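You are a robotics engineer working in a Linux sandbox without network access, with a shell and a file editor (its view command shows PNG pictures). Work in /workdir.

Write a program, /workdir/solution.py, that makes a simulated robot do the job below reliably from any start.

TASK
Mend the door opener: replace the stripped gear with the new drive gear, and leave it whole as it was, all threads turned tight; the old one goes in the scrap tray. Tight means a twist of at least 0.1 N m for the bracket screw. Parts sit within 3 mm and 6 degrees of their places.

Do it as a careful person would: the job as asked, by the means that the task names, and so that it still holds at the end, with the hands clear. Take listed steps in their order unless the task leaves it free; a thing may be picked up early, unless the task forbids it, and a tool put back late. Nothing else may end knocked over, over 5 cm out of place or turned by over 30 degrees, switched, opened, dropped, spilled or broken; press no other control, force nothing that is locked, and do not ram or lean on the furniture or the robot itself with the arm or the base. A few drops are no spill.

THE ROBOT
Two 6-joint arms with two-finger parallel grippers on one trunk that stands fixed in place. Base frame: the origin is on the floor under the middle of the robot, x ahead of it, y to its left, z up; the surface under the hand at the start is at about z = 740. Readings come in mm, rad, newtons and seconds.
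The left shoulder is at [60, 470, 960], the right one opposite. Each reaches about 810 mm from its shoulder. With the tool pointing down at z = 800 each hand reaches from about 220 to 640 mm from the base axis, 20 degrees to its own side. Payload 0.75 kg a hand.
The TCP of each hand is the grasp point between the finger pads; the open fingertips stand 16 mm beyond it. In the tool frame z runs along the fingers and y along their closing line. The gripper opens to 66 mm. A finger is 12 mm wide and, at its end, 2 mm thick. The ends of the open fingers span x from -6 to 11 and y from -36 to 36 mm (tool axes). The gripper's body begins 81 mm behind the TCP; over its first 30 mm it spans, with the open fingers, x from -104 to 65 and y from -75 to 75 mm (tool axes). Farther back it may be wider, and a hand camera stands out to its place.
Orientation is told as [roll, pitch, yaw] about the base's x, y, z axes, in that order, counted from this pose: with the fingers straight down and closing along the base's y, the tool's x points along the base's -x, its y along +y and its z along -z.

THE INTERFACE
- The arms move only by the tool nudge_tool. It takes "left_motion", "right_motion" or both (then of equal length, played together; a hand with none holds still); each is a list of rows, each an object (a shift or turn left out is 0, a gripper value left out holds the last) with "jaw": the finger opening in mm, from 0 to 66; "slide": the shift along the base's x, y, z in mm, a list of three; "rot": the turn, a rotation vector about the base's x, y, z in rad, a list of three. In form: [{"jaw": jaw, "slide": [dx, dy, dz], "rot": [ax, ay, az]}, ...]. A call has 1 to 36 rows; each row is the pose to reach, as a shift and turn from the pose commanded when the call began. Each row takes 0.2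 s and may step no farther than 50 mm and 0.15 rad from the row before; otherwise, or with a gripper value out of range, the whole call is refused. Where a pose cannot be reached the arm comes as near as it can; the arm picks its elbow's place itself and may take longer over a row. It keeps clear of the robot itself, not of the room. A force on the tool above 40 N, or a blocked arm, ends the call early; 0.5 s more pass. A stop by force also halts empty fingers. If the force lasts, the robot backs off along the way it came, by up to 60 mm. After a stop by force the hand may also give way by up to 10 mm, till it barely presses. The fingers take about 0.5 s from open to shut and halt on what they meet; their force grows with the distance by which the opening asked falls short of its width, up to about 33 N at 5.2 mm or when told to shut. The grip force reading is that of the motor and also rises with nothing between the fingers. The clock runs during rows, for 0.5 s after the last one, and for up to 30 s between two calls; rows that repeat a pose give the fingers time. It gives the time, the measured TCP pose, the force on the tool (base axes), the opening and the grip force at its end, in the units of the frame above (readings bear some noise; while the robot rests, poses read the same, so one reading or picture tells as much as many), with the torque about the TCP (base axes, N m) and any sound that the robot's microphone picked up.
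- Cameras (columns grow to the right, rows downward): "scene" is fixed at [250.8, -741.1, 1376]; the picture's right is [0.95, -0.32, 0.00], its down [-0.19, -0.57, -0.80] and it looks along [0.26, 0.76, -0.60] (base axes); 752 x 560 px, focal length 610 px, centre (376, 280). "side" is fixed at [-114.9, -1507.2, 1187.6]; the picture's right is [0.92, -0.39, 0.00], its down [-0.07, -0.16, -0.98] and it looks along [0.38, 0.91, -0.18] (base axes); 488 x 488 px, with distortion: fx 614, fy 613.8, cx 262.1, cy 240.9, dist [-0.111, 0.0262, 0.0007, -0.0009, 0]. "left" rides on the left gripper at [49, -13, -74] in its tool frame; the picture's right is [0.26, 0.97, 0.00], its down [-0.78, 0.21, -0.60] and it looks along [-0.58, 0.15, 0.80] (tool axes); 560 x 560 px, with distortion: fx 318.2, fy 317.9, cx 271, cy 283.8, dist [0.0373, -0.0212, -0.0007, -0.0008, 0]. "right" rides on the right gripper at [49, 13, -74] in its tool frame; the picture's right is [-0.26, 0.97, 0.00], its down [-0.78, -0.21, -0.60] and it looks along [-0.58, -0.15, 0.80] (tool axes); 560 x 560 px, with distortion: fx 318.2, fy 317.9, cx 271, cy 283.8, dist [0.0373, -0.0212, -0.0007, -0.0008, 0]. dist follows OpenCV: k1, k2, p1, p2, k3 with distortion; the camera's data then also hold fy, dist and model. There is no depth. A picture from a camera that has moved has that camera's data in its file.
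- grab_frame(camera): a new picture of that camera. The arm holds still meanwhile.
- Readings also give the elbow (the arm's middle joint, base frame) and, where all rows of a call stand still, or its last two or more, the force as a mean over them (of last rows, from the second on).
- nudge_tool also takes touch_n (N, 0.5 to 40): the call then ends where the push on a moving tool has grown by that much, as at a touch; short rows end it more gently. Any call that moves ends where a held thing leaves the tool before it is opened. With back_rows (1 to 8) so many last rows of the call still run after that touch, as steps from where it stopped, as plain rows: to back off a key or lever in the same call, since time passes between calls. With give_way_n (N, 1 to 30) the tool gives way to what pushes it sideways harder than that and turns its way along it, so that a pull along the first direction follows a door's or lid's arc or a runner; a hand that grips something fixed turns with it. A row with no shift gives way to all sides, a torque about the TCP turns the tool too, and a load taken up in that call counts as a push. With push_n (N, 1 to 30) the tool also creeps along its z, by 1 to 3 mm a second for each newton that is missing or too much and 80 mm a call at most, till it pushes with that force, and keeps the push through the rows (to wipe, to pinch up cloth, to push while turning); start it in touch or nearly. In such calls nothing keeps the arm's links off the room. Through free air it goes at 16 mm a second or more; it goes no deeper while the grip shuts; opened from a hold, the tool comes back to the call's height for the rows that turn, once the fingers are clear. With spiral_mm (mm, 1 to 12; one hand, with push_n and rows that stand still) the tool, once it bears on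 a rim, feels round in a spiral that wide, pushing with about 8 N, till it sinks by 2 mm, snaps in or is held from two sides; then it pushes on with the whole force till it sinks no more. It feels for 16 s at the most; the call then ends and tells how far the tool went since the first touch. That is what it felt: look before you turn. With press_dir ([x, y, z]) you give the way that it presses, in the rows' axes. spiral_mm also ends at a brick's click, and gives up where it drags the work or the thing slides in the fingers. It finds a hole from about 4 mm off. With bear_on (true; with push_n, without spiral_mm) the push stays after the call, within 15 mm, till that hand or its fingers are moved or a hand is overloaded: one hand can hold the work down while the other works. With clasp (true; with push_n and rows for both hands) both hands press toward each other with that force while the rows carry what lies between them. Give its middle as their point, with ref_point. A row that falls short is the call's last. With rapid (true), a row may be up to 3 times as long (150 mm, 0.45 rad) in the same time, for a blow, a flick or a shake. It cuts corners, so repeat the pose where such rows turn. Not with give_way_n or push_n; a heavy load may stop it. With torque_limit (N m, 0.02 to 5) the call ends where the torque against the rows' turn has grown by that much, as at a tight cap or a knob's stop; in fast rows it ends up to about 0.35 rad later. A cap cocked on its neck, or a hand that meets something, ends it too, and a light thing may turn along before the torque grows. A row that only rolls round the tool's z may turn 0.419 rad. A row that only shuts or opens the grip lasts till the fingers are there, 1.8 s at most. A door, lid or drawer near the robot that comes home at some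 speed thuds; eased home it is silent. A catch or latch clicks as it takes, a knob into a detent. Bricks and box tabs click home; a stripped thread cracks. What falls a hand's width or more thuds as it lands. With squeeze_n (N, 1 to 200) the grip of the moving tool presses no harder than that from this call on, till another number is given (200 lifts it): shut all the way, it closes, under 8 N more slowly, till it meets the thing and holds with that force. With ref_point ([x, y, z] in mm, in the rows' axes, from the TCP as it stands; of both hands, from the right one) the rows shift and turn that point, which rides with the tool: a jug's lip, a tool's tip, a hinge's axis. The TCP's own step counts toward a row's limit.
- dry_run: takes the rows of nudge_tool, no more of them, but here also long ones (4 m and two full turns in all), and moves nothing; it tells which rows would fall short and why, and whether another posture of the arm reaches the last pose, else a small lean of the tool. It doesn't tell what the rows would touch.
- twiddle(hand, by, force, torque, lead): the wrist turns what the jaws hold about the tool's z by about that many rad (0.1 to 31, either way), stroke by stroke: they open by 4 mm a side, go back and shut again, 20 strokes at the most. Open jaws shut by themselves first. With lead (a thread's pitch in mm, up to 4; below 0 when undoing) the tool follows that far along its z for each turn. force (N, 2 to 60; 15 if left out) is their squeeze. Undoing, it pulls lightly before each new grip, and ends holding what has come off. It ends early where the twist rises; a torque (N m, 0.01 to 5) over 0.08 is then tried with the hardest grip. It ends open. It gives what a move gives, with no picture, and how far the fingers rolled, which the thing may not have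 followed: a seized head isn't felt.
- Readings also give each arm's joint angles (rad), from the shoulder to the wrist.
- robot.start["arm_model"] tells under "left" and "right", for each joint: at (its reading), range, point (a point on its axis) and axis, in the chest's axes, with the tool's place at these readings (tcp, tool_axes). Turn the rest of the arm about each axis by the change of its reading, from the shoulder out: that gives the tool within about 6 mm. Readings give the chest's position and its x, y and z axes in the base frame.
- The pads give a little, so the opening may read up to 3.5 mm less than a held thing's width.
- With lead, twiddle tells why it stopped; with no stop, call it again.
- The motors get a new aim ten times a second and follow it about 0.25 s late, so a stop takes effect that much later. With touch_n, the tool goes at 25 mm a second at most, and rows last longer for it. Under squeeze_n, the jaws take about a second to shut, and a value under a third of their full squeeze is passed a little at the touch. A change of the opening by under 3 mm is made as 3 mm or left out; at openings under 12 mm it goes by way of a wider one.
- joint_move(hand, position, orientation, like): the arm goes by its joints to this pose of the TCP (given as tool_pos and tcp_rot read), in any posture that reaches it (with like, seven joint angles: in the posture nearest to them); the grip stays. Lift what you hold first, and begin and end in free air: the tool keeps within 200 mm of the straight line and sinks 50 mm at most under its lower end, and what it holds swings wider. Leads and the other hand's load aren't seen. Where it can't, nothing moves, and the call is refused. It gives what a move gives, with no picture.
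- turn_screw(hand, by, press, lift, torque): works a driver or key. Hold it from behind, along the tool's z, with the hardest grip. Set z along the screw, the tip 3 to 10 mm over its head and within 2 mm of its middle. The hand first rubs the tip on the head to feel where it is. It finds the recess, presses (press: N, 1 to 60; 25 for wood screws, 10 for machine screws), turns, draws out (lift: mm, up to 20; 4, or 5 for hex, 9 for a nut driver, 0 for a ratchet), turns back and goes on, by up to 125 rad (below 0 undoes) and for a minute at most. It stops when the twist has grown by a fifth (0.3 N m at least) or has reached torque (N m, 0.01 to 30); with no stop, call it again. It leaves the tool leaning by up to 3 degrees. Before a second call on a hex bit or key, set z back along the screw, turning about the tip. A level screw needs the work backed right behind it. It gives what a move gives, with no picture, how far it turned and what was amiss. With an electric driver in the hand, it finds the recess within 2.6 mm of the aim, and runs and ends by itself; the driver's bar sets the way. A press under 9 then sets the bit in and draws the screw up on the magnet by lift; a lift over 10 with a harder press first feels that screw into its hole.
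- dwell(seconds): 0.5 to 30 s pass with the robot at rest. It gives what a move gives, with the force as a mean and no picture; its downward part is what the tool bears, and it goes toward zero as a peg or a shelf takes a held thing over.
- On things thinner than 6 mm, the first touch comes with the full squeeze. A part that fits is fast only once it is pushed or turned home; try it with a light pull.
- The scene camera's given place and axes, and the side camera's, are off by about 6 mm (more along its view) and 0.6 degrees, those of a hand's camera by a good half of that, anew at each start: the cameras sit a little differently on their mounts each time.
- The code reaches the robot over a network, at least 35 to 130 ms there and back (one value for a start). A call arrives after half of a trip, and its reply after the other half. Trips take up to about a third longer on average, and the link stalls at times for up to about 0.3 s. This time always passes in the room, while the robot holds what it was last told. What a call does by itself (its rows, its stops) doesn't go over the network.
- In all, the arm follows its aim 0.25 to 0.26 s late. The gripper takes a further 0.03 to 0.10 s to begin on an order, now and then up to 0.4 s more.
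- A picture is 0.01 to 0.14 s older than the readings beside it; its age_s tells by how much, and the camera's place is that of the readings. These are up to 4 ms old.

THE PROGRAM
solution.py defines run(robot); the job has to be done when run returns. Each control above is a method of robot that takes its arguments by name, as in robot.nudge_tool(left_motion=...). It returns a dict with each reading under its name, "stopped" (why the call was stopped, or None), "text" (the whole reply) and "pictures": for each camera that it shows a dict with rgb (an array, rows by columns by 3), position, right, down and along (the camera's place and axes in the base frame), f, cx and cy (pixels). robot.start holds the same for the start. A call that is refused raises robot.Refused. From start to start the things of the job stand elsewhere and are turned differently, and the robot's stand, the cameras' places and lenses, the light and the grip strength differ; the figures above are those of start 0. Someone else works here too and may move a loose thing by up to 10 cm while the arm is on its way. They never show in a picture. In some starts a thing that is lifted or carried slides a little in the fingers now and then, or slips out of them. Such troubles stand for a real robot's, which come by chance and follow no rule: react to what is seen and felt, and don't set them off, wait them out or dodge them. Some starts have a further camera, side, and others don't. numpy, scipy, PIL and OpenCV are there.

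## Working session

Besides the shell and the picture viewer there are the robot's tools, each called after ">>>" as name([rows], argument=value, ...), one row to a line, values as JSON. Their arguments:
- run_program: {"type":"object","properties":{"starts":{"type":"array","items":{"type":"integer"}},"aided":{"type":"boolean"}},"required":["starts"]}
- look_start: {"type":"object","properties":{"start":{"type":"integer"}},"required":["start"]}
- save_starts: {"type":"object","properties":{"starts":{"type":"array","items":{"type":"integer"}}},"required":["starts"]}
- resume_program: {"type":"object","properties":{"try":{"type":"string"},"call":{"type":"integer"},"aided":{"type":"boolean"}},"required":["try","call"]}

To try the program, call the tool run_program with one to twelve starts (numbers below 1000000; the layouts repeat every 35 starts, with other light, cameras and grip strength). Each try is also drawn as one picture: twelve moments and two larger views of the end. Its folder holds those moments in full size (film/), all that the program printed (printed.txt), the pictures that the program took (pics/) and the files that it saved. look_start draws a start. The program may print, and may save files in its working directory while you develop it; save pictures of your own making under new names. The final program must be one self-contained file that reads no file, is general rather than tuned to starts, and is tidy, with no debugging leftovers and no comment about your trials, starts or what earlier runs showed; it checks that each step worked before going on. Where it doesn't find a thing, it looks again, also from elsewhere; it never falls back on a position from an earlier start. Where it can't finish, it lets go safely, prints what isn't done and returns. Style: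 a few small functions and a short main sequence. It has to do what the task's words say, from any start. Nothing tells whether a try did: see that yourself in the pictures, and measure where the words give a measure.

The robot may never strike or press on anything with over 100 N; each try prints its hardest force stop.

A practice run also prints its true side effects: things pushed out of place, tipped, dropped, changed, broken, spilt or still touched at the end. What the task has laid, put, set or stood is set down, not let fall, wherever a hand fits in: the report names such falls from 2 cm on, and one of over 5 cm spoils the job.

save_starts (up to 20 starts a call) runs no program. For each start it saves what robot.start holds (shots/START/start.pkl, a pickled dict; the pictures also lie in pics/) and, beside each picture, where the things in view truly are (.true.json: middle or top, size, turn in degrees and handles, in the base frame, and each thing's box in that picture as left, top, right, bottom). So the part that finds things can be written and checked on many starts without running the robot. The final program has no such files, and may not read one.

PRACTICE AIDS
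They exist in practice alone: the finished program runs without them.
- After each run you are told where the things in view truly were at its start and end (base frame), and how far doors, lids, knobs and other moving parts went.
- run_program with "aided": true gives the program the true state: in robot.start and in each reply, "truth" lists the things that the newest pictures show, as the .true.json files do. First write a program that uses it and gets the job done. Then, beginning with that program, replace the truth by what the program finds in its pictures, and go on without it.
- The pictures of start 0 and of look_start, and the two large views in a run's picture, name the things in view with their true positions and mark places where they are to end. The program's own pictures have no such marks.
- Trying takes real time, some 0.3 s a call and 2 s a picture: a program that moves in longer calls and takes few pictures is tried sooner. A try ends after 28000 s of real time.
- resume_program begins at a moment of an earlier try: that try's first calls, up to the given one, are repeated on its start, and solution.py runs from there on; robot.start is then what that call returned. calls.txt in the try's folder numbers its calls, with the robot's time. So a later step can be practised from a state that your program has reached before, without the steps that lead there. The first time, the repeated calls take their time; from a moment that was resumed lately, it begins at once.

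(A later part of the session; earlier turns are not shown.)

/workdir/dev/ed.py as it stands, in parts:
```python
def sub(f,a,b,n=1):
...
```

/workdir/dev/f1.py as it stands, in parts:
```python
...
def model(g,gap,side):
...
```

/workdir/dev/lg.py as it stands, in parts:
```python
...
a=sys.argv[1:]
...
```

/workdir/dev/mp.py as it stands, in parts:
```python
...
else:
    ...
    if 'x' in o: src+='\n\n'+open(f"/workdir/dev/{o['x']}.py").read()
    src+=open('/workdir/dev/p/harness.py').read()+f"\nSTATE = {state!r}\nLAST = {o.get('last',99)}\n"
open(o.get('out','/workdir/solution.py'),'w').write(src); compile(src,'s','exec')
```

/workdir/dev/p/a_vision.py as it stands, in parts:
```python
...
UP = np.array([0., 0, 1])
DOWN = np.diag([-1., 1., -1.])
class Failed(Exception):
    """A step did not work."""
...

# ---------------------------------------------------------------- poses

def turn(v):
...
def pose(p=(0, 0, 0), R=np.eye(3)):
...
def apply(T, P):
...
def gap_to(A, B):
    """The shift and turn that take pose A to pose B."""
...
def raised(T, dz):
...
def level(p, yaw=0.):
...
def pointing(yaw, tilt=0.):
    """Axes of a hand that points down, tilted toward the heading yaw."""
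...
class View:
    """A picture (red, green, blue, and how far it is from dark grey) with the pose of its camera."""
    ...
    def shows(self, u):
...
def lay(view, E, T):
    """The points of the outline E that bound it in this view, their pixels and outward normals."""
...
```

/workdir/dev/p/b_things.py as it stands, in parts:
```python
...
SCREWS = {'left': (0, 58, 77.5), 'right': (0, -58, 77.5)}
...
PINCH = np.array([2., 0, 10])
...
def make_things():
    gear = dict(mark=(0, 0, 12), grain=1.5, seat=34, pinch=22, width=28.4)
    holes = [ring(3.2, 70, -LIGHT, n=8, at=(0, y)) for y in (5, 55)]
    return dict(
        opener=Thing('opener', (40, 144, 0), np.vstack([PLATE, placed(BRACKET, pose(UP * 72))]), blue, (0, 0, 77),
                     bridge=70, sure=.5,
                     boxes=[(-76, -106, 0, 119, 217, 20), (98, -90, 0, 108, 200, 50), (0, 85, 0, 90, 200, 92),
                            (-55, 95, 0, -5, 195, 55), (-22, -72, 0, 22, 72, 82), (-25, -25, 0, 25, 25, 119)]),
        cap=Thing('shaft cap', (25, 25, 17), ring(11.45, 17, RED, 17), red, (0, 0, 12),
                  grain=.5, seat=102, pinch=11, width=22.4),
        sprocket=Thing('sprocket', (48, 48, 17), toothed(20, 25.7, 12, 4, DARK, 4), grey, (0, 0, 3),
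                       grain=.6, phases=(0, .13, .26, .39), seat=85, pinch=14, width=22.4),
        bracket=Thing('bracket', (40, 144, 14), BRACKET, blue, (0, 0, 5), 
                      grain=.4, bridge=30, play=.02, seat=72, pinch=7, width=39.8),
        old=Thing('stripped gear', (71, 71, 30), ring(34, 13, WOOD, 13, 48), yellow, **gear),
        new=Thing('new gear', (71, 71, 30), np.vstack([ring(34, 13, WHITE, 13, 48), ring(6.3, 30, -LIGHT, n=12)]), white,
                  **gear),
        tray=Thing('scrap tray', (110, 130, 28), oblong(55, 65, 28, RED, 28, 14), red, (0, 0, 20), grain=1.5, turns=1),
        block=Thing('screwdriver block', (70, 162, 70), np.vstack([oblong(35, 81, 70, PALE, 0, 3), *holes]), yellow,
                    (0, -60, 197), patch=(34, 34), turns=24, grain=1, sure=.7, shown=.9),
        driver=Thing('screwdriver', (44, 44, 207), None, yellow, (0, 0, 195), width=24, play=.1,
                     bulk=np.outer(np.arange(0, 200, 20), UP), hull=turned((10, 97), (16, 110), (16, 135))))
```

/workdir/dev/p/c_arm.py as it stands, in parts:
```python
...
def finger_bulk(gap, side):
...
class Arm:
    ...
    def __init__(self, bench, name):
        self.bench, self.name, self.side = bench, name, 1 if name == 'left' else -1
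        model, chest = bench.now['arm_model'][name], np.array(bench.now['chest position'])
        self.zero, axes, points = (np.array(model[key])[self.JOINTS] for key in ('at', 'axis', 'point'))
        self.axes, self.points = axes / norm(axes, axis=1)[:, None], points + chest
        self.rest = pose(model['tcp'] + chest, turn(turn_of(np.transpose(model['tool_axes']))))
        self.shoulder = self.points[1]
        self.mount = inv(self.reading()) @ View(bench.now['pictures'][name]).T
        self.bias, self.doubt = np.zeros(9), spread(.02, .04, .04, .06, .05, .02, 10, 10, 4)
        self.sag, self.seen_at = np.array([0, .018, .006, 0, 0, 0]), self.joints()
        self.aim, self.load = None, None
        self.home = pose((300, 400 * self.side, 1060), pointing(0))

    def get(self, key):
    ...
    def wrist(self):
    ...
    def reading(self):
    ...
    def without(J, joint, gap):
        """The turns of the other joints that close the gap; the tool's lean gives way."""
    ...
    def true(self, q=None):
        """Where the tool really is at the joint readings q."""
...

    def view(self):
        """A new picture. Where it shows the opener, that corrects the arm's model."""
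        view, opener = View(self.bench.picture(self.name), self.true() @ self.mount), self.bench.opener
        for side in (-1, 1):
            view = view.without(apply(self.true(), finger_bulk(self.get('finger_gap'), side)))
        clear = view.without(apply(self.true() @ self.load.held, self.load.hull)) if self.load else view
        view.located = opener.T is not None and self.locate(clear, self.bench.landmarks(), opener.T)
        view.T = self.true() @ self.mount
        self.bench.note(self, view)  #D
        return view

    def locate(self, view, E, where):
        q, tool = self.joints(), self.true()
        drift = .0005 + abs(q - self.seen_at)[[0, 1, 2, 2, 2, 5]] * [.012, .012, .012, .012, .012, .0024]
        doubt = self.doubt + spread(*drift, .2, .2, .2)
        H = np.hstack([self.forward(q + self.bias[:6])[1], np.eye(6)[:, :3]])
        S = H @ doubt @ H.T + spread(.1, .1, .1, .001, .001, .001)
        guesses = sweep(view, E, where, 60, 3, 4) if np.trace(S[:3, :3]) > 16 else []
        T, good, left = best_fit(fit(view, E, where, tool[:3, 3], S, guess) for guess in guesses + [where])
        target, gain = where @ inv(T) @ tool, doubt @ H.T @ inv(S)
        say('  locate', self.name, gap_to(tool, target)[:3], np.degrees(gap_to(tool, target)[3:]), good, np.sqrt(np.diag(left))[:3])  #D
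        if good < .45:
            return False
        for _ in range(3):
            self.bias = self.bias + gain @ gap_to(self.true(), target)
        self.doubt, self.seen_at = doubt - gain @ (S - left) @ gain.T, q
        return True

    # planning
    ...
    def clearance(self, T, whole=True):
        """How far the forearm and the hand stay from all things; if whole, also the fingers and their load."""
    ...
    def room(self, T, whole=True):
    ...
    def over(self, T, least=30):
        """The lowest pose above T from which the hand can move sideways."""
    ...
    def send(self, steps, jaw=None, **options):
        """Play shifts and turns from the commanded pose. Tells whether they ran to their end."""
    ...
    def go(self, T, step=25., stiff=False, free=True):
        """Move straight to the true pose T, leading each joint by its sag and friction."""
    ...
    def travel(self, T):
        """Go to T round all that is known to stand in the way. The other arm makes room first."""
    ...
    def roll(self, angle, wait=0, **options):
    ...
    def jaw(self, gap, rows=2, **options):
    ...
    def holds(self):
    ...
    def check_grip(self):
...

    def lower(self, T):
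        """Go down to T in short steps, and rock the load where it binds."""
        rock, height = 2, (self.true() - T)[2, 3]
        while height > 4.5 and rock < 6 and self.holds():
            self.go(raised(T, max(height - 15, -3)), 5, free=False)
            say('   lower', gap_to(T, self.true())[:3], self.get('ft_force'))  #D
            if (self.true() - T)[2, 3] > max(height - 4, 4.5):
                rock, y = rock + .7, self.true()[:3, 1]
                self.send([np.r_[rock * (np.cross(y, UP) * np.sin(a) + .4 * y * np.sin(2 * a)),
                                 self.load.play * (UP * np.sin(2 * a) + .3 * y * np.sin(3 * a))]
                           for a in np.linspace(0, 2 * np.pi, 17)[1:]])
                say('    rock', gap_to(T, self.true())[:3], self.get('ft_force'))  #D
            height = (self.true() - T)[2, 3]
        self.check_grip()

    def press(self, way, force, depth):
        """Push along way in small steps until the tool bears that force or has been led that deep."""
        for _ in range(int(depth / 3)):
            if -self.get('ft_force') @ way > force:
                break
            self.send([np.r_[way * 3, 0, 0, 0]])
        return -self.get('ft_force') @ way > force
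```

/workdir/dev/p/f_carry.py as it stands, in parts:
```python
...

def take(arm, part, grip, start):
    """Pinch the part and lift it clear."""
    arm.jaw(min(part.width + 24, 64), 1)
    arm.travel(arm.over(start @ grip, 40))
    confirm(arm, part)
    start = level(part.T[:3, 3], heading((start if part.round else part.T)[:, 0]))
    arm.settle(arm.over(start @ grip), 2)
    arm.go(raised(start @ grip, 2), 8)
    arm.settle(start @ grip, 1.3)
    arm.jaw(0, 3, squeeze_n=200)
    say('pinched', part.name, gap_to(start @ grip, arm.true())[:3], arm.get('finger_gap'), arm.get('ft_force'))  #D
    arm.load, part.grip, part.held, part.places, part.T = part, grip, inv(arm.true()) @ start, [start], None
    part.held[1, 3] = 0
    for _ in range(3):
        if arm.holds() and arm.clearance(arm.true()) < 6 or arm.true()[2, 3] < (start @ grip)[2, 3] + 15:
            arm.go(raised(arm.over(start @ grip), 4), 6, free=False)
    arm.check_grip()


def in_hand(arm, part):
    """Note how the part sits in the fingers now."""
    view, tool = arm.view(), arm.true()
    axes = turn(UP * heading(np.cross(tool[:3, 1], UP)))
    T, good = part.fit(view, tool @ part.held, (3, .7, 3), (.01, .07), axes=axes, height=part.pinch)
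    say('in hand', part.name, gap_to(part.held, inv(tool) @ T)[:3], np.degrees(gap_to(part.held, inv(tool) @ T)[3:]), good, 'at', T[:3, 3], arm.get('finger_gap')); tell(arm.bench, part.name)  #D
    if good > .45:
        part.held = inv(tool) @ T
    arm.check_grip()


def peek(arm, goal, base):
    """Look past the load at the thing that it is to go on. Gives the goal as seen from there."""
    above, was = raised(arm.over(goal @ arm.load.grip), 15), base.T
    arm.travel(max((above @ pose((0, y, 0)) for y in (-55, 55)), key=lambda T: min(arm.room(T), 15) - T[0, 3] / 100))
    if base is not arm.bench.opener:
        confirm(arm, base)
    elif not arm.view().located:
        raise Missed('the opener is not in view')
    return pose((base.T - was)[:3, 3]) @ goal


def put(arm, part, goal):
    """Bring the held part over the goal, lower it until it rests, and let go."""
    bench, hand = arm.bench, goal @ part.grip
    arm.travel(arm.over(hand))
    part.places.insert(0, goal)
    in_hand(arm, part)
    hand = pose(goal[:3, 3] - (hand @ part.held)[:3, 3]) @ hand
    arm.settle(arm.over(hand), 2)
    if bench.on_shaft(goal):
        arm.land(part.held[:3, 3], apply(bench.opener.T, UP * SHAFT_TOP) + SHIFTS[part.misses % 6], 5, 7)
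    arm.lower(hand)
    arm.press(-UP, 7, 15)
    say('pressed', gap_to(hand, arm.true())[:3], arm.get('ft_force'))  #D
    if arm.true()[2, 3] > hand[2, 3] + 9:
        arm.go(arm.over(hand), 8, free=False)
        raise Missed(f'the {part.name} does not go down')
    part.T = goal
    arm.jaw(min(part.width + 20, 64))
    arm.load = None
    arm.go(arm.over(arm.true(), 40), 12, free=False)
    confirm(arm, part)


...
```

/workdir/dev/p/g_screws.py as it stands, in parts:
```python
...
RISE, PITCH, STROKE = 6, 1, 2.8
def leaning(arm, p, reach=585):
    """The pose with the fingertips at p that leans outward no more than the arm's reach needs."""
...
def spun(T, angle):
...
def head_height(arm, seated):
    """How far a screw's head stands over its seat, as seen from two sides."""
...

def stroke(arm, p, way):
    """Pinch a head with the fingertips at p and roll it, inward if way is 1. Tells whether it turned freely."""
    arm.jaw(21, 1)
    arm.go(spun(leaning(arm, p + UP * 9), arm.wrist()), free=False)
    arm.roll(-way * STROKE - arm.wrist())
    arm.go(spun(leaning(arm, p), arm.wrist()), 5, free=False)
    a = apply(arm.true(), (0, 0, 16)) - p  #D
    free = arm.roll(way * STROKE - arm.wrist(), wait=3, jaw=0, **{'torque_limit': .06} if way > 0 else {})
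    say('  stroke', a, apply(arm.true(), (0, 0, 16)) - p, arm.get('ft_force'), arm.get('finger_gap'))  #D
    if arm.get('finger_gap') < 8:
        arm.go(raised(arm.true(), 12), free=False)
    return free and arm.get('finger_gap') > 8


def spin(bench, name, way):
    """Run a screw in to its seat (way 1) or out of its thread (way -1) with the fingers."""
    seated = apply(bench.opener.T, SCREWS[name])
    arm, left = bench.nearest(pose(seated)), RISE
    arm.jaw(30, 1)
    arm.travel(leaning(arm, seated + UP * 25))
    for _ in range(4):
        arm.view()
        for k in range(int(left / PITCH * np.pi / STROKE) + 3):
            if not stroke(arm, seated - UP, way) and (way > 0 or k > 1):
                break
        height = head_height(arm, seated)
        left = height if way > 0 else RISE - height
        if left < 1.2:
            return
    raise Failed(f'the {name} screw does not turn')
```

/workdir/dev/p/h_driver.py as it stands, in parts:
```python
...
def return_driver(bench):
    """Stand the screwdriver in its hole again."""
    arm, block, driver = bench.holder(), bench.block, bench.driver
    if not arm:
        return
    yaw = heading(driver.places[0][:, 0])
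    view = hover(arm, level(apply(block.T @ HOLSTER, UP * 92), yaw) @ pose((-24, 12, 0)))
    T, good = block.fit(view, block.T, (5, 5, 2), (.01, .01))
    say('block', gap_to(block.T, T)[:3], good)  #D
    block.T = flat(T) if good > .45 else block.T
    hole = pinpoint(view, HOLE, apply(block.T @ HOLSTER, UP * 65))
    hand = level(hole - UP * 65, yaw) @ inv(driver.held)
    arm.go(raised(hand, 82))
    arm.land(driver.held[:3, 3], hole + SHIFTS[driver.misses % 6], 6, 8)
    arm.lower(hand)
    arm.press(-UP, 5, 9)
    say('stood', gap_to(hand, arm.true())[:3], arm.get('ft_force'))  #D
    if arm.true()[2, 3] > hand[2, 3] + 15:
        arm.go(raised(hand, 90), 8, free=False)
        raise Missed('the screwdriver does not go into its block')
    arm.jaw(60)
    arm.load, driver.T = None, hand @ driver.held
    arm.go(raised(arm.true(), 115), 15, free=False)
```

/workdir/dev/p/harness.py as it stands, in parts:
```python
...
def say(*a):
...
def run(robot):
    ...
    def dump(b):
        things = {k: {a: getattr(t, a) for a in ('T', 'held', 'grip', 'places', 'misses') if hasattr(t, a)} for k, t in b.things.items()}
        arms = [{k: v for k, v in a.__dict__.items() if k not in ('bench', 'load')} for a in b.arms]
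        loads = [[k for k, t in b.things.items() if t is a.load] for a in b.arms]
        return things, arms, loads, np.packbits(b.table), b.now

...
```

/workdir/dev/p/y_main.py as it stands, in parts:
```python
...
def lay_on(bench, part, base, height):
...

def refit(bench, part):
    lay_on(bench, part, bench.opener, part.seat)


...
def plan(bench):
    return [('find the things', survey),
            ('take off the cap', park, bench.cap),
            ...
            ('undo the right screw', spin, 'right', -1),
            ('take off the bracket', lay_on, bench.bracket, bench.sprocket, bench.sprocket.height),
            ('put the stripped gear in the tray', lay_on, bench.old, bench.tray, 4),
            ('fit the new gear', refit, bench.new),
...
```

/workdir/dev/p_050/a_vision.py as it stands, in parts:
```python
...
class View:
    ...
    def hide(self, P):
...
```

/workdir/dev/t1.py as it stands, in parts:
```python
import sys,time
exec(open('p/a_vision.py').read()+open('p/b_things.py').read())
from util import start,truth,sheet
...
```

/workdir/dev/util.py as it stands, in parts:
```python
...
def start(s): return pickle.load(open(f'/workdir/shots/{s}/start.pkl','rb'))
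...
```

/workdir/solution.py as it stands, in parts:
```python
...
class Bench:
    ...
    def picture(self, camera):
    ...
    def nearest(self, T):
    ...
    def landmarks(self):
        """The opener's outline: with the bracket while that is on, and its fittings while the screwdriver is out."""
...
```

```bash
cd /workdir/dev; sed -n '/## 4/,$p' ../runs/052_start7/say.txt | grep -v " route " | sed -n 1,50p | cut -c1-170; python3 lg.py 52 7 106 113;  python3 lg.py 52 7 180 190; cat v2.py
```

```text
 122   215 ## 4 undo the right screw
 126   224   locate right [ 1.41 -0.35  0.74] [-0.14 -0.26  0.02] 0.73 [0.21 0.2  0.34]
 131   234   stroke [1.02 0.21 0.31] [0.47 0.74 0.81] [-2.7 -2.7  9.5] 9.5
 136   246   stroke [1.14 1.   0.52] [0.91 0.85 0.92] [-0.6 -0.8  6.8] 9.5
 141   258   stroke [0.47 0.55 0.51] [0.35 0.59 1.01] [1.4 0.2 9.3] 9.5
 146   270   stroke [-0.22  1.4   0.49] [1.09 0.73 0.61] [ 4.2  3.1 11.4] 9.5
 151   282   stroke [0.87 1.81 0.51] [1.28 0.88 0.92] [-0.5  0.2  9.1] 9.9
 156   293   stroke [0.44 0.96 0.4 ] [0.65 0.57 1.01] [-3.1 -3.6  6.8] 9.5
 161   305   stroke [0.11 1.15 0.48] [1.29 0.81 0.73] [-0.1  0.3  9.9] 9.5
 166   316   stroke [0.86 0.91 0.31] [1.4  0.64 0.33] [4.2 4.3 9.6] 9.5
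 171   328   stroke [-0.19  1.76  0.5 ] [0.96 0.81 0.42] [-4.4 -2.8  5.9] 9.5
 175   332   locate right [-0.2  -0.11 -1.15] [-0.16  0.25 -0.02] 0.83 [0.24 0.17 0.2 ]
 175   332   head [-0.32 -0.02  4.9 ] 0.94 True
 175   332    * bracket screw [450.0, 18.0, 817.0] 174.00 0
 175   332    * bracket screw [450.0, -98.0, 817.0] -74.00 0
 177   334   locate right [ 0.79 -0.35  0.34] [-0.03 -0.06 -0.07] 0.67 [0.18 0.27 0.39]
 177   334   head [-0.1  -0.51  6.3 ] 0.87 True
 177   334    * bracket screw [450.0, 18.0, 817.0] 174.00 0
 177   334    * bracket screw [450.0, -98.0, 817.0] -74.00 0
 177   334 ## 5 take off the bracket
 177   334 choose bracket right cost 19.79 tilt 8.02 [463. -39. 812.] 0.81 32 [306.   9. 757.] 0.00 51
 181   342   locate right [-0.33 -0.46 -0.12] [0.04 0.21 0.16] 0.71 [0.21 0.41 0.25]
 181   342 spot on shaft bracket [-0.14  0.57 -0.3 ] [ 0.07  0.01 -0.04] 0.87
 181   342    * bearing bracket [450.0, -39.0, 818.0] -90.00 0
 181   342    * bracket screw [450.0, 18.0, 817.0] 174.00 0
 181   342    * bracket screw [450.0, -98.0, 817.0] -74.00 0
 185   348 pinched bracket [ 0.1  -0.46 -1.15] 39.8 [3.1 2.3 5.6]
 186   352 STOPPED stopped in row 14 (right hand): the held thing left the tool; the commanded pose is now the measured one [460.9  -38.61 888.02] 0.0
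 187   353 MISSED the bracket is not in the hand
 191   356   locate right [ 0.24  0.09 -0.12] [ 0.06 -0.   -0.03] 0.55 [0.25 0.49 0.24]
 191   356 spot on shaft bracket [-0.48 -0.01  2.26] [ 0.09 -0.09 -0.4 ] 0.76
 191   356    * bearing bracket [450.0, -40.0, 831.0] -90.00 7
 191   356    * bracket screw [450.0, 18.0, 817.0] 174.00 0
 191   356    * bracket screw [450.0, -98.0, 831.0] -75.00 7
 193   361   locate right [ 0.92 -0.81  1.01] [ 0.15 -0.16 -0.02] 0.75 [0.97 0.66 0.52]
 193   361 choose bracket right cost 19.79 tilt 8.02 [463. -39. 812.] 0.81 32 [306.   9. 757.] 0.00 51
 196   366   locate right [-1.12 -0.47 -1.31] [-0.06  0.14  0.06] 0.58 [0.4  0.71 0.28]
 196   366 spot on shaft bracket [-0.45  0.17  1.06] [ 0.04 -0.06 -0.34] 0.69
 196   366    * bearing bracket [450.0, -40.0, 831.0] -90.00 7
 196   366    * bracket screw [450.0, 18.0, 817.0] 174.00 0
 196   366    * bracket screw [450.0, -98.0, 831.0] -75.00 7
 200   373 pinched bracket [-0.36 -0.53  0.36] 38.8 [-0.2  0.6  0.1]
 201   375 STOPPED stopped in row 9 (right hand): the force on the tool passed its limit at 49 N (the readings are from after the stop); the commanded pose is now the mea
 203   378 STOPPED stopped in row 9 (right hand): the force on the tool passed its limit at 49 N (the readings are from after the stop); the commanded pose is now the mea
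 205   382 STOPPED stopped in row 9 (right hand): the force on the tool passed its limit at 49 N (the readings are from after the stop); the commanded pose is now the mea
 207   384 STOPPED stopped in row 5 (right hand): the force on the tool passed its limit at 40 N (the readings are from after the stop); the commanded pose is now the mea
 208   384 MISSED the right arm was stopped on its way
 209   386 STOPPED stopped in row 4 (right hand): the force on the tool passed its limit at 40 N (the readings are from after the stop); the commanded pose is now the mea
 210   386 MISSED the right arm was stopped on its way
 211   388 STOPPED stopped in row 4 (right hand): the force on the tool passed its limit at 40 N (the readings are from after the stop); the commanded pose is now the mea
106 l 1 [0. 0. 0.] 21 -> [452.1  19.1 832.6] F [ 6.5 -5.9  0.6] gap 21.4 left joints allow a turn about the tool's z of: [5.76, -0.175]
107 l 2 [-0. -3. 25.] None -> [448.7  17.2 836.8] F [  9.8 -12.1  -1.3] gap 21.4 left joints allow a turn about the tool's z of: [5.76, -0.175]
108 l 15 [0. 0. 0.] None -> [446.3  18.9 835.9] F [ 1.3 -1.6 -3.5] gap 21.4 left joints allow a turn about the tool's z of: [0.175, -5.76]
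109 l 6 [  1.   4. -25.] None -> [448.2  17.6 832.6] F [-8.2  9.5  4.8] gap 21.4 left joints allow a turn about the tool's z of: [0.175, -5.76]
110 l 17 [0. 0. 0.] 0 -> [457.8  26.3 832.8] F [ 5.9 -6.5  2.2] gap 0.0 left joints allow a turn about the tool's z of: [2.793, -3.142] stopped in row 10 (left hand): the held thing left the tool; the commanded pose is now the measured one
111 l 1 [] None -> [457.8  26.3 832.7] F [ 7.1 -9.   5.8] gap 0.0 
112 l 2 [ 1. -1. 22.] None -> [456.5  27.9 838.9] F [-0.1 -0.5 -4.5] gap 0.0 left joints allow a turn about the tool's z of: [2.793, -3.142]
113 l 1 [0. 0. 0.] 30 -> [457.4  27.2 842.1] F [  9.2 -10.9  -2. ] gap 29.9 left joints allow a turn about the tool's z of: [2.793, -3.142]
180 r 23 [ 1. 54.  5.] None -> [451.4 -42.5 886.3] F [-8.8 -7.2  0.1] gap 63.6 right joints allow a turn about the tool's z of: [3.665, -2.269]
181 grab_frame {'camera': 'right'}
182 r 2 [-1.  3. 10.] None -> [452.8 -40.9 896.6] F [-1.  -1.2  1. ] gap 63.6 right joints allow a turn about the tool's z of: [3.665, -2.269]
183 r 2 [-1. -1. -4.] None -> [451.9 -41.  892. ] F [1.4 1.7 1.2] gap 63.6 right joints allow a turn about the tool's z of: [3.665, -2.269]
184 r 12 [ -0.  -1. -67.] None -> [452.1 -41.4 830.8] F [1.8 1.8 2.5] gap 63.6 right joints allow a turn about the tool's z of: [3.665, -2.269]
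185 r 3 [0. 0. 0.] 0 -> [451.3 -41.8 828.2] F [3.1 2.3 5.6] gap 39.8 right joints allow a turn about the tool's z of: [3.665, -2.269]
186 r 15 [ 1.  1. 81.] None -> [448.6 -41.9 888.3] F [2.3 2.8 0.9] gap 0.0 right joints allow a turn about the tool's z of: [3.665, -2.269] stopped in row 14 (right hand): the held thing left the tool; the commanded pose is now the measured one
187 r 1 [] None -> [448.5 -41.9 888.2] F [2.5 2.9 0.2] gap 0.0 
188 r 2 [-0.  0. 35.] None -> [445.5 -43.6 908.1] F [ 0.5  1.2 -4.3] gap 0.0 right joints allow a turn about the tool's z of: [3.665, -2.269]
189 r 2 [0. 0. 0.] 64 -> [445.5 -43.6 909.2] F [ 2.   1.1 -3.3] gap 63.9 right joints allow a turn about the tool's z of: [3.665, -2.269]
190 r 2 [  3.  -1. -43.] None -> [449.6 -40.4 886.9] F [0.2 0.5 2.8] gap 63.9 right joints allow a turn about the tool's z of: [3.665, -2.269]
"""v2.py run:start:call ... whole pictures with all known outlines"""
from nt import *
ims=[]; th=make_things(); cache={}
for a in sys.argv[1:]:
    r,s,n=map(int,a.split(':')); d=rundir(r,s)
    if d not in cache: cache[d]=load(d)
    v=[v for v in cache[d] if v.n>=n][0]; im=bgr(v)
    for k,(T,held) in v.things.items():
        if T is None and held is not None and v.tool is not None: T=v.tool@held
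        if T is not None and th[k].edges is not None: draw(v,th[k].edges[::2],T,im,(0,255,0) if k!='opener' else (255,255,0))
    ims.append(label(cv2.resize(im,(480,480*im.shape[0]//im.shape[1]),interpolation=cv2.INTER_AREA),f'{s}:{v.n}'))
sheet(ims,min(len(ims),4),'/workdir/dev/a.png')
```

```bash
cd /workdir/dev; cat nt.py | head -60; cat > t7.py <<'E'
from nt import *
from util import start
st=start(0); th=make_things()
for name in ('left','right'):
    v0=View(st['pictures'][name])
    R=pose(st[name+'_tool_pos'],Rotation.from_euler('xyz',st[name+'_tcp_rot']).as_matrix()@DOWN)
    mount=inv(R)@v0.T
    for load,base,z in (('bracket','sprocket',17),('old','tray',4)):
        L,B=th[load],th[base]
        for tilt in (0,.28):
          grip=pose(UP*L.pinch,pointing(np.pi/2 if load=='bracket' else 0,tilt))@pose(-PINCH)
          goal=level((400,0,740+z),-np.pi/2 if load=='bracket' else 0)
          for h in (45,80):
            print(name,load,'tilt',tilt,'h',h)
            for x in (0,30,60):
                row=[]
                for y in (-140,-110,-80,-55,55,80,110,140):
                    tool=pose((-x,y,h))@goal@grip
                    v=copy.copy(v0); v.T=tool@mount
                    for s in (-1,1): v=v.without(apply(tool,finger_bulk(L.width,s)))
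                    v=v.without(apply(tool@inv(grip),L.hull))
                    row.append(v.shows(lay(v,B.edges,level((400,0,740)))[1]).mean())
                print('   back',x,np.round(row,2))
E
python3 t7.py
```

```text
import pickle,glob,sys
exec(''.join(open(f).read()+'\n' for f in sorted(glob.glob('/workdir/dev/p/[a-y]_*.py'))))
from util import sheet,truth,start
np.set_printoptions(precision=2,suppress=True,linewidth=220)
def say(*a): pass
def rundirs(r): return sorted(glob.glob(f'/workdir/runs/{r:03d}_*'))
def rundir(r,s=None): return [d for d in rundirs(r) if s is None or d.endswith(f'start{s}')][0]
def load(d):
    out=[]
    for n in pickle.load(open(d+'/notes.pkl','rb')):
        p=n['pic']; v=View.__new__(View); im=cv2.imdecode(p['rgb'],1).astype(np.float32); v.rgb=np.dstack([im,1.5*im.max(2)-im.min(2)]); v.img=cv2.GaussianBlur(v.rgb,(0,0),.8)
        v.f,v.c,v.dist,v.T=p['f'],p['c'],p['dist'],p['T']; v.hidden=np.unpackbits(p['hidden'])[:v.rgb[...,0].size].reshape(v.rgb.shape[:2])
        v.n,v.cam,v.tool,v.gap,v.truth,v.things=n['n'],n['cam'],n['tool'],n['gap'],n['truth'],n['things']; out.append(v)
    return out
def bgr(v): return v.rgb.astype(np.uint8)[...,2::-1].copy()
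def draw(v,E,T,im=None,col=(0,255,0),k=1):
    im=bgr(v) if im is None else im
    for u in lay(v,E,T)[1]: cv2.circle(im,tuple(((u+.5)*k).astype(int).clip(-9999,9999)),1,col,-1)
    return im
def label(im,t): cv2.putText(im,str(t),(4,18),0,.6,(255,0,255),2); return im
def top(v,c,z,half,px=400,step=10):
    g=np.linspace(-half,half,px); X,Y=np.meshgrid(g,-g); P=np.stack([X+c[0],Y+c[1],0*X+z],-1); u=v.project(P).astype(np.float32)
    im=cv2.remap(v.rgb,u[...,0],u[...,1],cv2.INTER_CUBIC).clip(0,255).astype(np.uint8)[...,2::-1].copy()
    for a in np.arange(-(half//step)*step,half,step):
        for b in np.arange(-(half//step)*step,half,step):
            cv2.circle(im,(int((a+half)/2/half*(px-1)+.5),int((b+half)/2/half*(px-1)+.5)),2 if a==0 or b==0 else 1,(0,255,0),-1)
    return im
import zlib
def benches(d):
    """per call: a bench with its state"""
    for n,s in sorted(pickle.load(open(d+'/states.pkl','rb')).items()):
        _,_,(things,arms,loads,table,now)=pickle.loads(zlib.decompress(s))
        b=Bench.__new__(Bench); b.things=make_things(); b.__dict__.update(b.things); b.now=now; b.arms=[]
        for k,dd in things.items(): b.things[k].__dict__.update(dd)
        for dd,l in zip(arms,loads):
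            a=Arm.__new__(Arm); a.__dict__.update(dd,bench=b,load=b.things[l[0]] if l else None); b.arms.append(a)
        b.left,b.right=b.arms; b.table=np.unpackbits(table)[:MAP[...,0].size].reshape(MAP.shape[:2]).astype(bool)
        yield n,b
left bracket tilt 0 h 45
   back 0 [0.71 1.   0.98 0.46 0.99 1.   0.56 0.03]
   back 30 [0.7  0.56 0.45 0.21 0.47 0.61 0.48 0.17]
   back 60 [0.25 0.05 0.   0.04 0.   0.16 0.21 0.08]
left bracket tilt 0 h 80
   back 0 [1.   1.   0.64 0.23 0.95 1.   0.96 0.44]
   back 30 [0.93 0.71 0.41 0.15 0.6  0.85 1.   0.52]
   back 60 [0.43 0.29 0.08 0.   0.23 0.4  0.55 0.38]
left bracket tilt 0.28 h 45
   back 0 [0.49 0.84 0.78 0.38 0.98 0.91 0.44 0.  ]
   back 30 [0.91 1.   0.64 0.31 0.83 1.   0.64 0.19]
   back 60 [0.6  0.49 0.35 0.09 0.42 0.57 0.64 0.36]
left bracket tilt 0.28 h 80
   back 0 [0.7  1.   0.48 0.   0.77 0.71 0.49 0.23]
   back 30 [1.   0.98 0.47 0.   0.86 1.   1.   0.46]
   back 60 [1.   0.89 0.38 0.   0.67 1.   1.   0.61]
left old tilt 0 h 45
   back 0 [0.31 0.17 0.26 0.4  0.08 0.08 0.15 0.26]
   back 30 [0.31 0.31 0.43 0.44 0.28 0.24 0.18 0.22]
   back 60 [0.32 0.46 0.38 0.33 0.31 0.22 0.15 0.15]
left old tilt 0 h 80
   back 0 [0.29 0.31 0.44 0.54 0.26 0.17 0.22 0.33]
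   back 30 [0.35 0.42 0.44 0.36 0.47 0.32 0.29 0.38]
   back 60 [0.44 0.36 0.33 0.32 0.39 0.22 0.25 0.28]
left old tilt 0.28 h 45
   back 0 [0.36 0.24 0.22 0.29 0.11 0.17 0.22 0.24]
   back 30 [0.24 0.24 0.36 0.46 0.18 0.15 0.14 0.26]
   back 60 [0.28 0.35 0.39 0.36 0.33 0.21 0.18 0.26]
left old tilt 0.28 h 80
   back 0 [0.49 0.44 0.42 0.39 0.28 0.28 0.35 0.28]
   back 30 [0.38 0.38 0.49 0.53 0.31 0.18 0.26 0.38]
   back 60 [0.36 0.47 0.4  0.31 0.44 0.33 0.29 0.42]
right bracket tilt 0 h 45
   back 0 [0.23 0.68 1.   1.   0.47 0.97 1.   0.57]
   back 30 [0.31 0.66 0.64 0.5  0.22 0.47 0.56 0.66]
   back 60 [0.22 0.46 0.21 0.   0.04 0.   0.06 0.28]
right bracket tilt 0 h 80
   back 0 [0.57 1.   1.   0.96 0.22 0.65 1.   0.97]
   back 30 [0.66 1.   0.92 0.66 0.16 0.41 0.73 0.95]
   back 60 [0.55 0.59 0.43 0.27 0.   0.12 0.3  0.44]
right bracket tilt 0.28 h 45
   back 0 [0.06 0.48 0.93 0.98 0.38 0.78 0.7  0.4 ]
   back 30 [0.32 0.74 1.   0.9  0.33 0.67 1.   0.71]
   back 60 [0.48 0.86 0.61 0.44 0.1  0.38 0.52 0.65]
right bracket tilt 0.28 h 80
   back 0 [0.31 0.57 0.72 0.79 0.   0.47 0.96 0.56]
   back 30 [0.58 1.   1.   0.88 0.   0.46 0.98 1.  ]
   back 60 [0.77 1.   1.   0.7  0.   0.36 0.93 1.  ]
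right old tilt 0 h 45
   back 0 [0.29 0.18 0.11 0.11 0.38 0.22 0.17 0.26]
   back 30 [0.28 0.25 0.29 0.31 0.44 0.39 0.24 0.28]
   back 60 [0.19 0.19 0.26 0.4  0.33 0.36 0.4  0.24]
right old tilt 0 h 80
   back 0 [0.36 0.26 0.18 0.35 0.54 0.39 0.26 0.31]
   back 30 [0.43 0.36 0.32 0.5  0.38 0.46 0.38 0.26]
   back 60 [0.35 0.31 0.31 0.4  0.32 0.35 0.36 0.38]
right old tilt 0.28 h 45
   back 0 [0.28 0.26 0.21 0.12 0.24 0.21 0.24 0.35]
   back 30 [0.31 0.18 0.18 0.25 0.43 0.31 0.19 0.21]
   back 60 [0.32 0.25 0.25 0.39 0.38 0.38 0.29 0.21]
right old tilt 0.28 h 80
   back 0 [0.31 0.38 0.28 0.33 0.36 0.36 0.38 0.47]
   back 30 [0.4  0.31 0.24 0.39 0.53 0.43 0.33 0.35]
   back 60 [0.47 0.33 0.4  0.44 0.31 0.4  0.42 0.31]
```

```bash
cd /workdir/dev; sed -i 's/for h in (45,80)/for h in (150,220)/; s/for y in (-140,-110,-80,-55,55,80,110,140)/for y in (-250,-210,-170,-130,130,170,210,250)/; s/for name in (.left.,.right.)/for name in ("left",)/; s/for x in (0,30,60)/for x in (-30,0,40,80)/' t7.py; python3 t7.py
```

```text
left bracket tilt 0 h 150
   back -30 [0.08 0.59 1.   1.   0.56 0.31 0.   0.  ]
   back 0 [0.48 1.   1.   1.   1.   0.57 0.   0.  ]
   back 40 [0.97 1.   1.   1.   1.   0.72 0.06 0.  ]
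   back 80 [0.96 0.71 0.55 0.42 0.79 0.94 0.27 0.  ]
left bracket tilt 0 h 220
   back -30 [0.92 1.   1.   0.48 0.67 0.5  0.28 0.  ]
   back 0 [1.   1.   1.   0.48 1.   1.   0.55 0.  ]
   back 40 [1.   1.   1.   0.47 1.   1.   0.78 0.12]
   back 80 [1.   1.   0.97 0.36 1.   1.   0.98 0.29]
left bracket tilt 0.28 h 150
   back -30 [0.   0.   0.45 0.57 0.   0.   0.   0.  ]
   back 0 [0.   0.41 0.83 0.62 0.3  0.07 0.   0.  ]
   back 40 [0.45 0.91 1.   0.62 1.   0.51 0.   0.  ]
   back 80 [0.98 1.   1.   0.59 1.   0.91 0.28 0.  ]
left bracket tilt 0.28 h 220
   back -30 [0.   0.45 0.55 0.   0.   0.   0.   0.  ]
   back 0 [0.41 0.83 0.64 0.   0.   0.   0.   0.  ]
   back 40 [0.91 1.   0.62 0.   0.69 0.52 0.32 0.  ]
   back 80 [1.   1.   0.62 0.   1.   1.   0.85 0.22]
left old tilt 0 h 150
   back -30 [0.36 0.47 0.6  0.69 0.42 0.28 0.14 0.  ]
   back 0 [0.44 0.54 0.68 0.75 0.46 0.38 0.24 0.06]
   back 40 [0.57 0.64 0.54 0.5  0.53 0.56 0.35 0.15]
   back 80 [0.49 0.6  0.44 0.33 0.33 0.43 0.38 0.22]
left old tilt 0 h 220
   back -30 [0.53 0.71 0.93 0.85 0.54 0.4  0.26 0.12]
   back 0 [0.62 0.86 0.86 0.69 0.65 0.49 0.36 0.24]
   back 40 [0.9  0.92 0.72 0.58 0.85 0.78 0.57 0.35]
   back 80 [0.78 0.53 0.5  0.36 0.61 0.72 0.62 0.4 ]
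left old tilt 0.28 h 150
   back -30 [0.11 0.32 0.42 0.42 0.26 0.12 0.   0.  ]
   back 0 [0.28 0.46 0.54 0.53 0.38 0.24 0.08 0.  ]
   back 40 [0.47 0.57 0.71 0.71 0.47 0.38 0.24 0.08]
   back 80 [0.6  0.81 0.71 0.56 0.6  0.58 0.38 0.19]
left old tilt 0.28 h 220
   back -30 [0.31 0.4  0.4  0.47 0.17 0.06 0.   0.  ]
   back 0 [0.46 0.51 0.58 0.6  0.36 0.31 0.17 0.03]
   back 40 [0.57 0.78 0.88 0.76 0.58 0.44 0.31 0.17]
   back 80 [0.81 0.92 0.72 0.57 0.71 0.5  0.43 0.32]
```

```bash
cd /workdir/dev; cp -r p p_052; cat > e1.py <<'E'
from ed import sub
sub('a_vision.py','''# ---------------------------------------------------------------- poses
''','''class Stuck(Missed):
    """A part does not come off the shaft."""


# ---------------------------------------------------------------- poses
''')
sub('c_arm.py','''        self.mount = inv(self.reading()) @ View(bench.now['pictures'][name]).T
''','''        self.picture = bench.now['pictures'][name]
        self.mount = inv(self.reading()) @ View(self.picture).T
''')
sub('c_arm.py','''    def view(self):
        """A new picture. Where it shows the opener, that corrects the arm's model."""
        view, opener = View(self.bench.picture(self.name), self.true() @ self.mount), self.bench.opener
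        for side in (-1, 1):
            view = view.without(apply(self.true(), finger_bulk(self.get('finger_gap'), side)))
        clear = view.without(apply(self.true() @ self.load.held, self.load.hull)) if self.load else view
        view.located = opener.T is not None and self.locate(clear, self.bench.landmarks(), opener.T)
        view.T = self.true() @ self.mount
''','''    def masked(self, tool, load):
        """The last picture as a view from this pose of the tool, less what the fingers and the load hide."""
        view = View(self.picture, tool @ self.mount)
        for side in (-1, 1):
            view = view.without(apply(tool, finger_bulk(self.get('finger_gap'), side)))
        return view.without(apply(tool @ load.held, load.hull)) if load else view

    def view(self, of_load=False):
        """A new picture. Where it shows the opener, that corrects the arm's model."""
        self.picture, where = self.bench.picture(self.name), self.bench.opener.T
        located = where is not None and self.locate(self.masked(self.true(), self.load), self.bench.landmarks(), where)
        view = self.masked(self.true(), None if of_load else self.load)
        view.located = located
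''')
s=open('p/c_arm.py').read()
a=s.index('    def lower(self, T):'); b=s.index('    def press(')
s=s[:a]+'''    def ease(self, T, way):
        """Go up (way 1) or down to T in short steps, and rock the load where it binds. Tells whether it got there."""
        rock, left = 2, way * (T - self.true())[2, 3]
        while left > 4.5 and rock < 6 and self.holds():
            self.go(raised(T, -way * max(left - 14, -3)), 5, free=False)
            say('   ease', gap_to(T, self.true())[:3], self.get('ft_force'))  #D
            if way * (T - self.true())[2, 3] > max(left - 4, 4.5):
                rock, y = rock + .7, self.true()[:3, 1]
                self.send([np.r_[rock * (np.cross(y, UP) * np.sin(a) + .4 * y * np.sin(2 * a)),
                                 self.load.play * (UP * np.sin(2 * a) + .3 * y * np.sin(3 * a))]
                           for a in np.linspace(0, 2 * np.pi, 17)[1:]])
                say('    rock', gap_to(T, self.true())[:3], self.get('ft_force'))  #D
            left = way * (T - self.true())[2, 3]
        self.check_grip()
        return left < 4.5

'''+s[b:]
open('p/c_arm.py','w').write(s)
sub('f_carry.py','''    for _ in range(3):
        if arm.holds() and arm.clearance(arm.true()) < 6 or arm.true()[2, 3] < (start @ grip)[2, 3] + 15:
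            arm.go(raised(arm.over(start @ grip), 4), 6, free=False)
    arm.check_grip()
''','''    if not arm.ease(raised(arm.over(start @ grip), 4), 1):
        arm.ease(start @ grip, -1)
        let_go(arm, start)
        raise Stuck(f'the {part.name} does not come up')
''')
sub('f_carry.py','''def take(arm, part, grip, start):''','''def let_go(arm, place):
    part = arm.load
    arm.jaw(min(part.width + 20, 64))
    arm.load, part.T = None, place
    arm.go(arm.over(arm.true(), 40), 12, free=False)


def take(arm, part, grip, start):''')
sub('f_carry.py','''    part.T = goal
    arm.jaw(min(part.width + 20, 64))
    arm.load = None
    arm.go(arm.over(arm.true(), 40), 12, free=False)
''','''    let_go(arm, goal)
''')
sub('f_carry.py','arm.lower(hand)','arm.ease(hand, -1)')
sub('h_driver.py','arm.lower(hand)','arm.ease(hand, -1)')
sub('f_carry.py','view, tool = arm.view(), arm.true()','view, tool = arm.view(of_load=True), arm.true()')
sub('f_carry.py','''    above, was = raised(arm.over(goal @ arm.load.grip), 15), base.T
    arm.travel(max((above @ pose((0, y, 0)) for y in (-55, 55)), key=lambda T: min(arm.room(T), 15) - T[0, 3] / 100))
''','''    def fault(T):
        view = arm.masked(T, part)
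        return norm(T - above) / 400 - view.shows(lay(view, base.edges, was)[1]).mean() - min(arm.room(T), 15) / 30

    part, was = arm.load, base.T
    above = raised(arm.over(goal @ part.grip), 15)
    poses = [above @ pose((x, y, 0)) for x in (0, 30) for y in (-110, -80, -55, 55, 80, 110)]
    arm.travel(sorted(poses, key=fault)[part.misses % 4])
    say('peek', (inv(above) @ arm.true())[:3, 3], fault(arm.true()))  #D
''')
sub('b_things.py','grain=1.5, turns=1),','grain=1.5, turns=1,\n                   shown=.3),')
s=open('p/g_screws.py').read()
a=s.index('def stroke(')
s=s[:a]+'''def stroke(arm, p, way):
    """Pinch a head with the fingertips at p and roll it, lightly inward if way is 1. Tells whether the pinch held."""
    arm.jaw(21, 1)
    arm.go(spun(leaning(arm, p + UP * 9), arm.wrist()), free=False)
    arm.roll(-way * STROKE - arm.wrist())
    arm.go(spun(leaning(arm, p), arm.wrist()), 5, free=False)
    a = apply(arm.true(), (0, 0, 16)) - p  #D
    arm.roll(way * STROKE - arm.wrist(), wait=5, jaw=0, squeeze_n=12 if way > 0 else 200)
    say('  stroke', a, apply(arm.true(), (0, 0, 16)) - p, arm.get('ft_force'), arm.get('finger_gap'))  #D
    if arm.get('finger_gap') < 8:
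        arm.go(raised(arm.true(), 12), free=False)
    return arm.get('finger_gap') > 8


def spin(bench, name, way):
    """Run a screw in to its seat (way 1) or out of its thread (way -1) with the fingers.

    It is done when the head was seen near its end, and two more strokes have followed.
    """
    seated = apply(bench.opener.T, SCREWS[name])
    arm, finished = bench.nearest(pose(seated)), False
    arm.jaw(30, 1)
    arm.travel(leaning(arm, seated + UP * 25))
    for _ in range(8):
        height = head_height(arm, seated)
        left = max(height if way > 0 else RISE - height, 0)
        if left < 1.2 and finished:
            return
        held = all(stroke(arm, seated - UP, way) for _ in range(int(left / PITCH * np.pi / STROKE) + 2))
        finished = left < 1.2 and held or way > 0 and (left < 1.2 or not held)
    raise Failed(f'the {name} screw does not turn')
'''
open('p/g_screws.py','w').write(s)
sub('y_main.py','''def refit(''','''def take_off_bracket(bench):
    """Lay the bracket on the parked sprocket, so that its screws hang free. If they still hold it, undo them further."""
    try:
        lay_on(bench, bench.bracket, bench.sprocket, bench.sprocket.height)
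    except Stuck:
        for name in SCREWS:
            spin(bench, name, -1)
        raise


def refit(''')
sub('y_main.py',"lay_on, bench.bracket, bench.sprocket, bench.sprocket.height),\n            ('put","take_off_bracket),\n            ('put")
sub('harness.py',"if k not in ('bench', 'load')}","if k not in ('bench', 'load', 'picture')}")
E
python3 e1.py; python3 mp.py; python3 -m pyflakes ../solution.py 2>/dev/null | head; grep -n "arm.view()" p/h_driver.py
```

```text
13:        view = arm.view()
61:        views.append(arm.view())
118:            view = arm.view()
```

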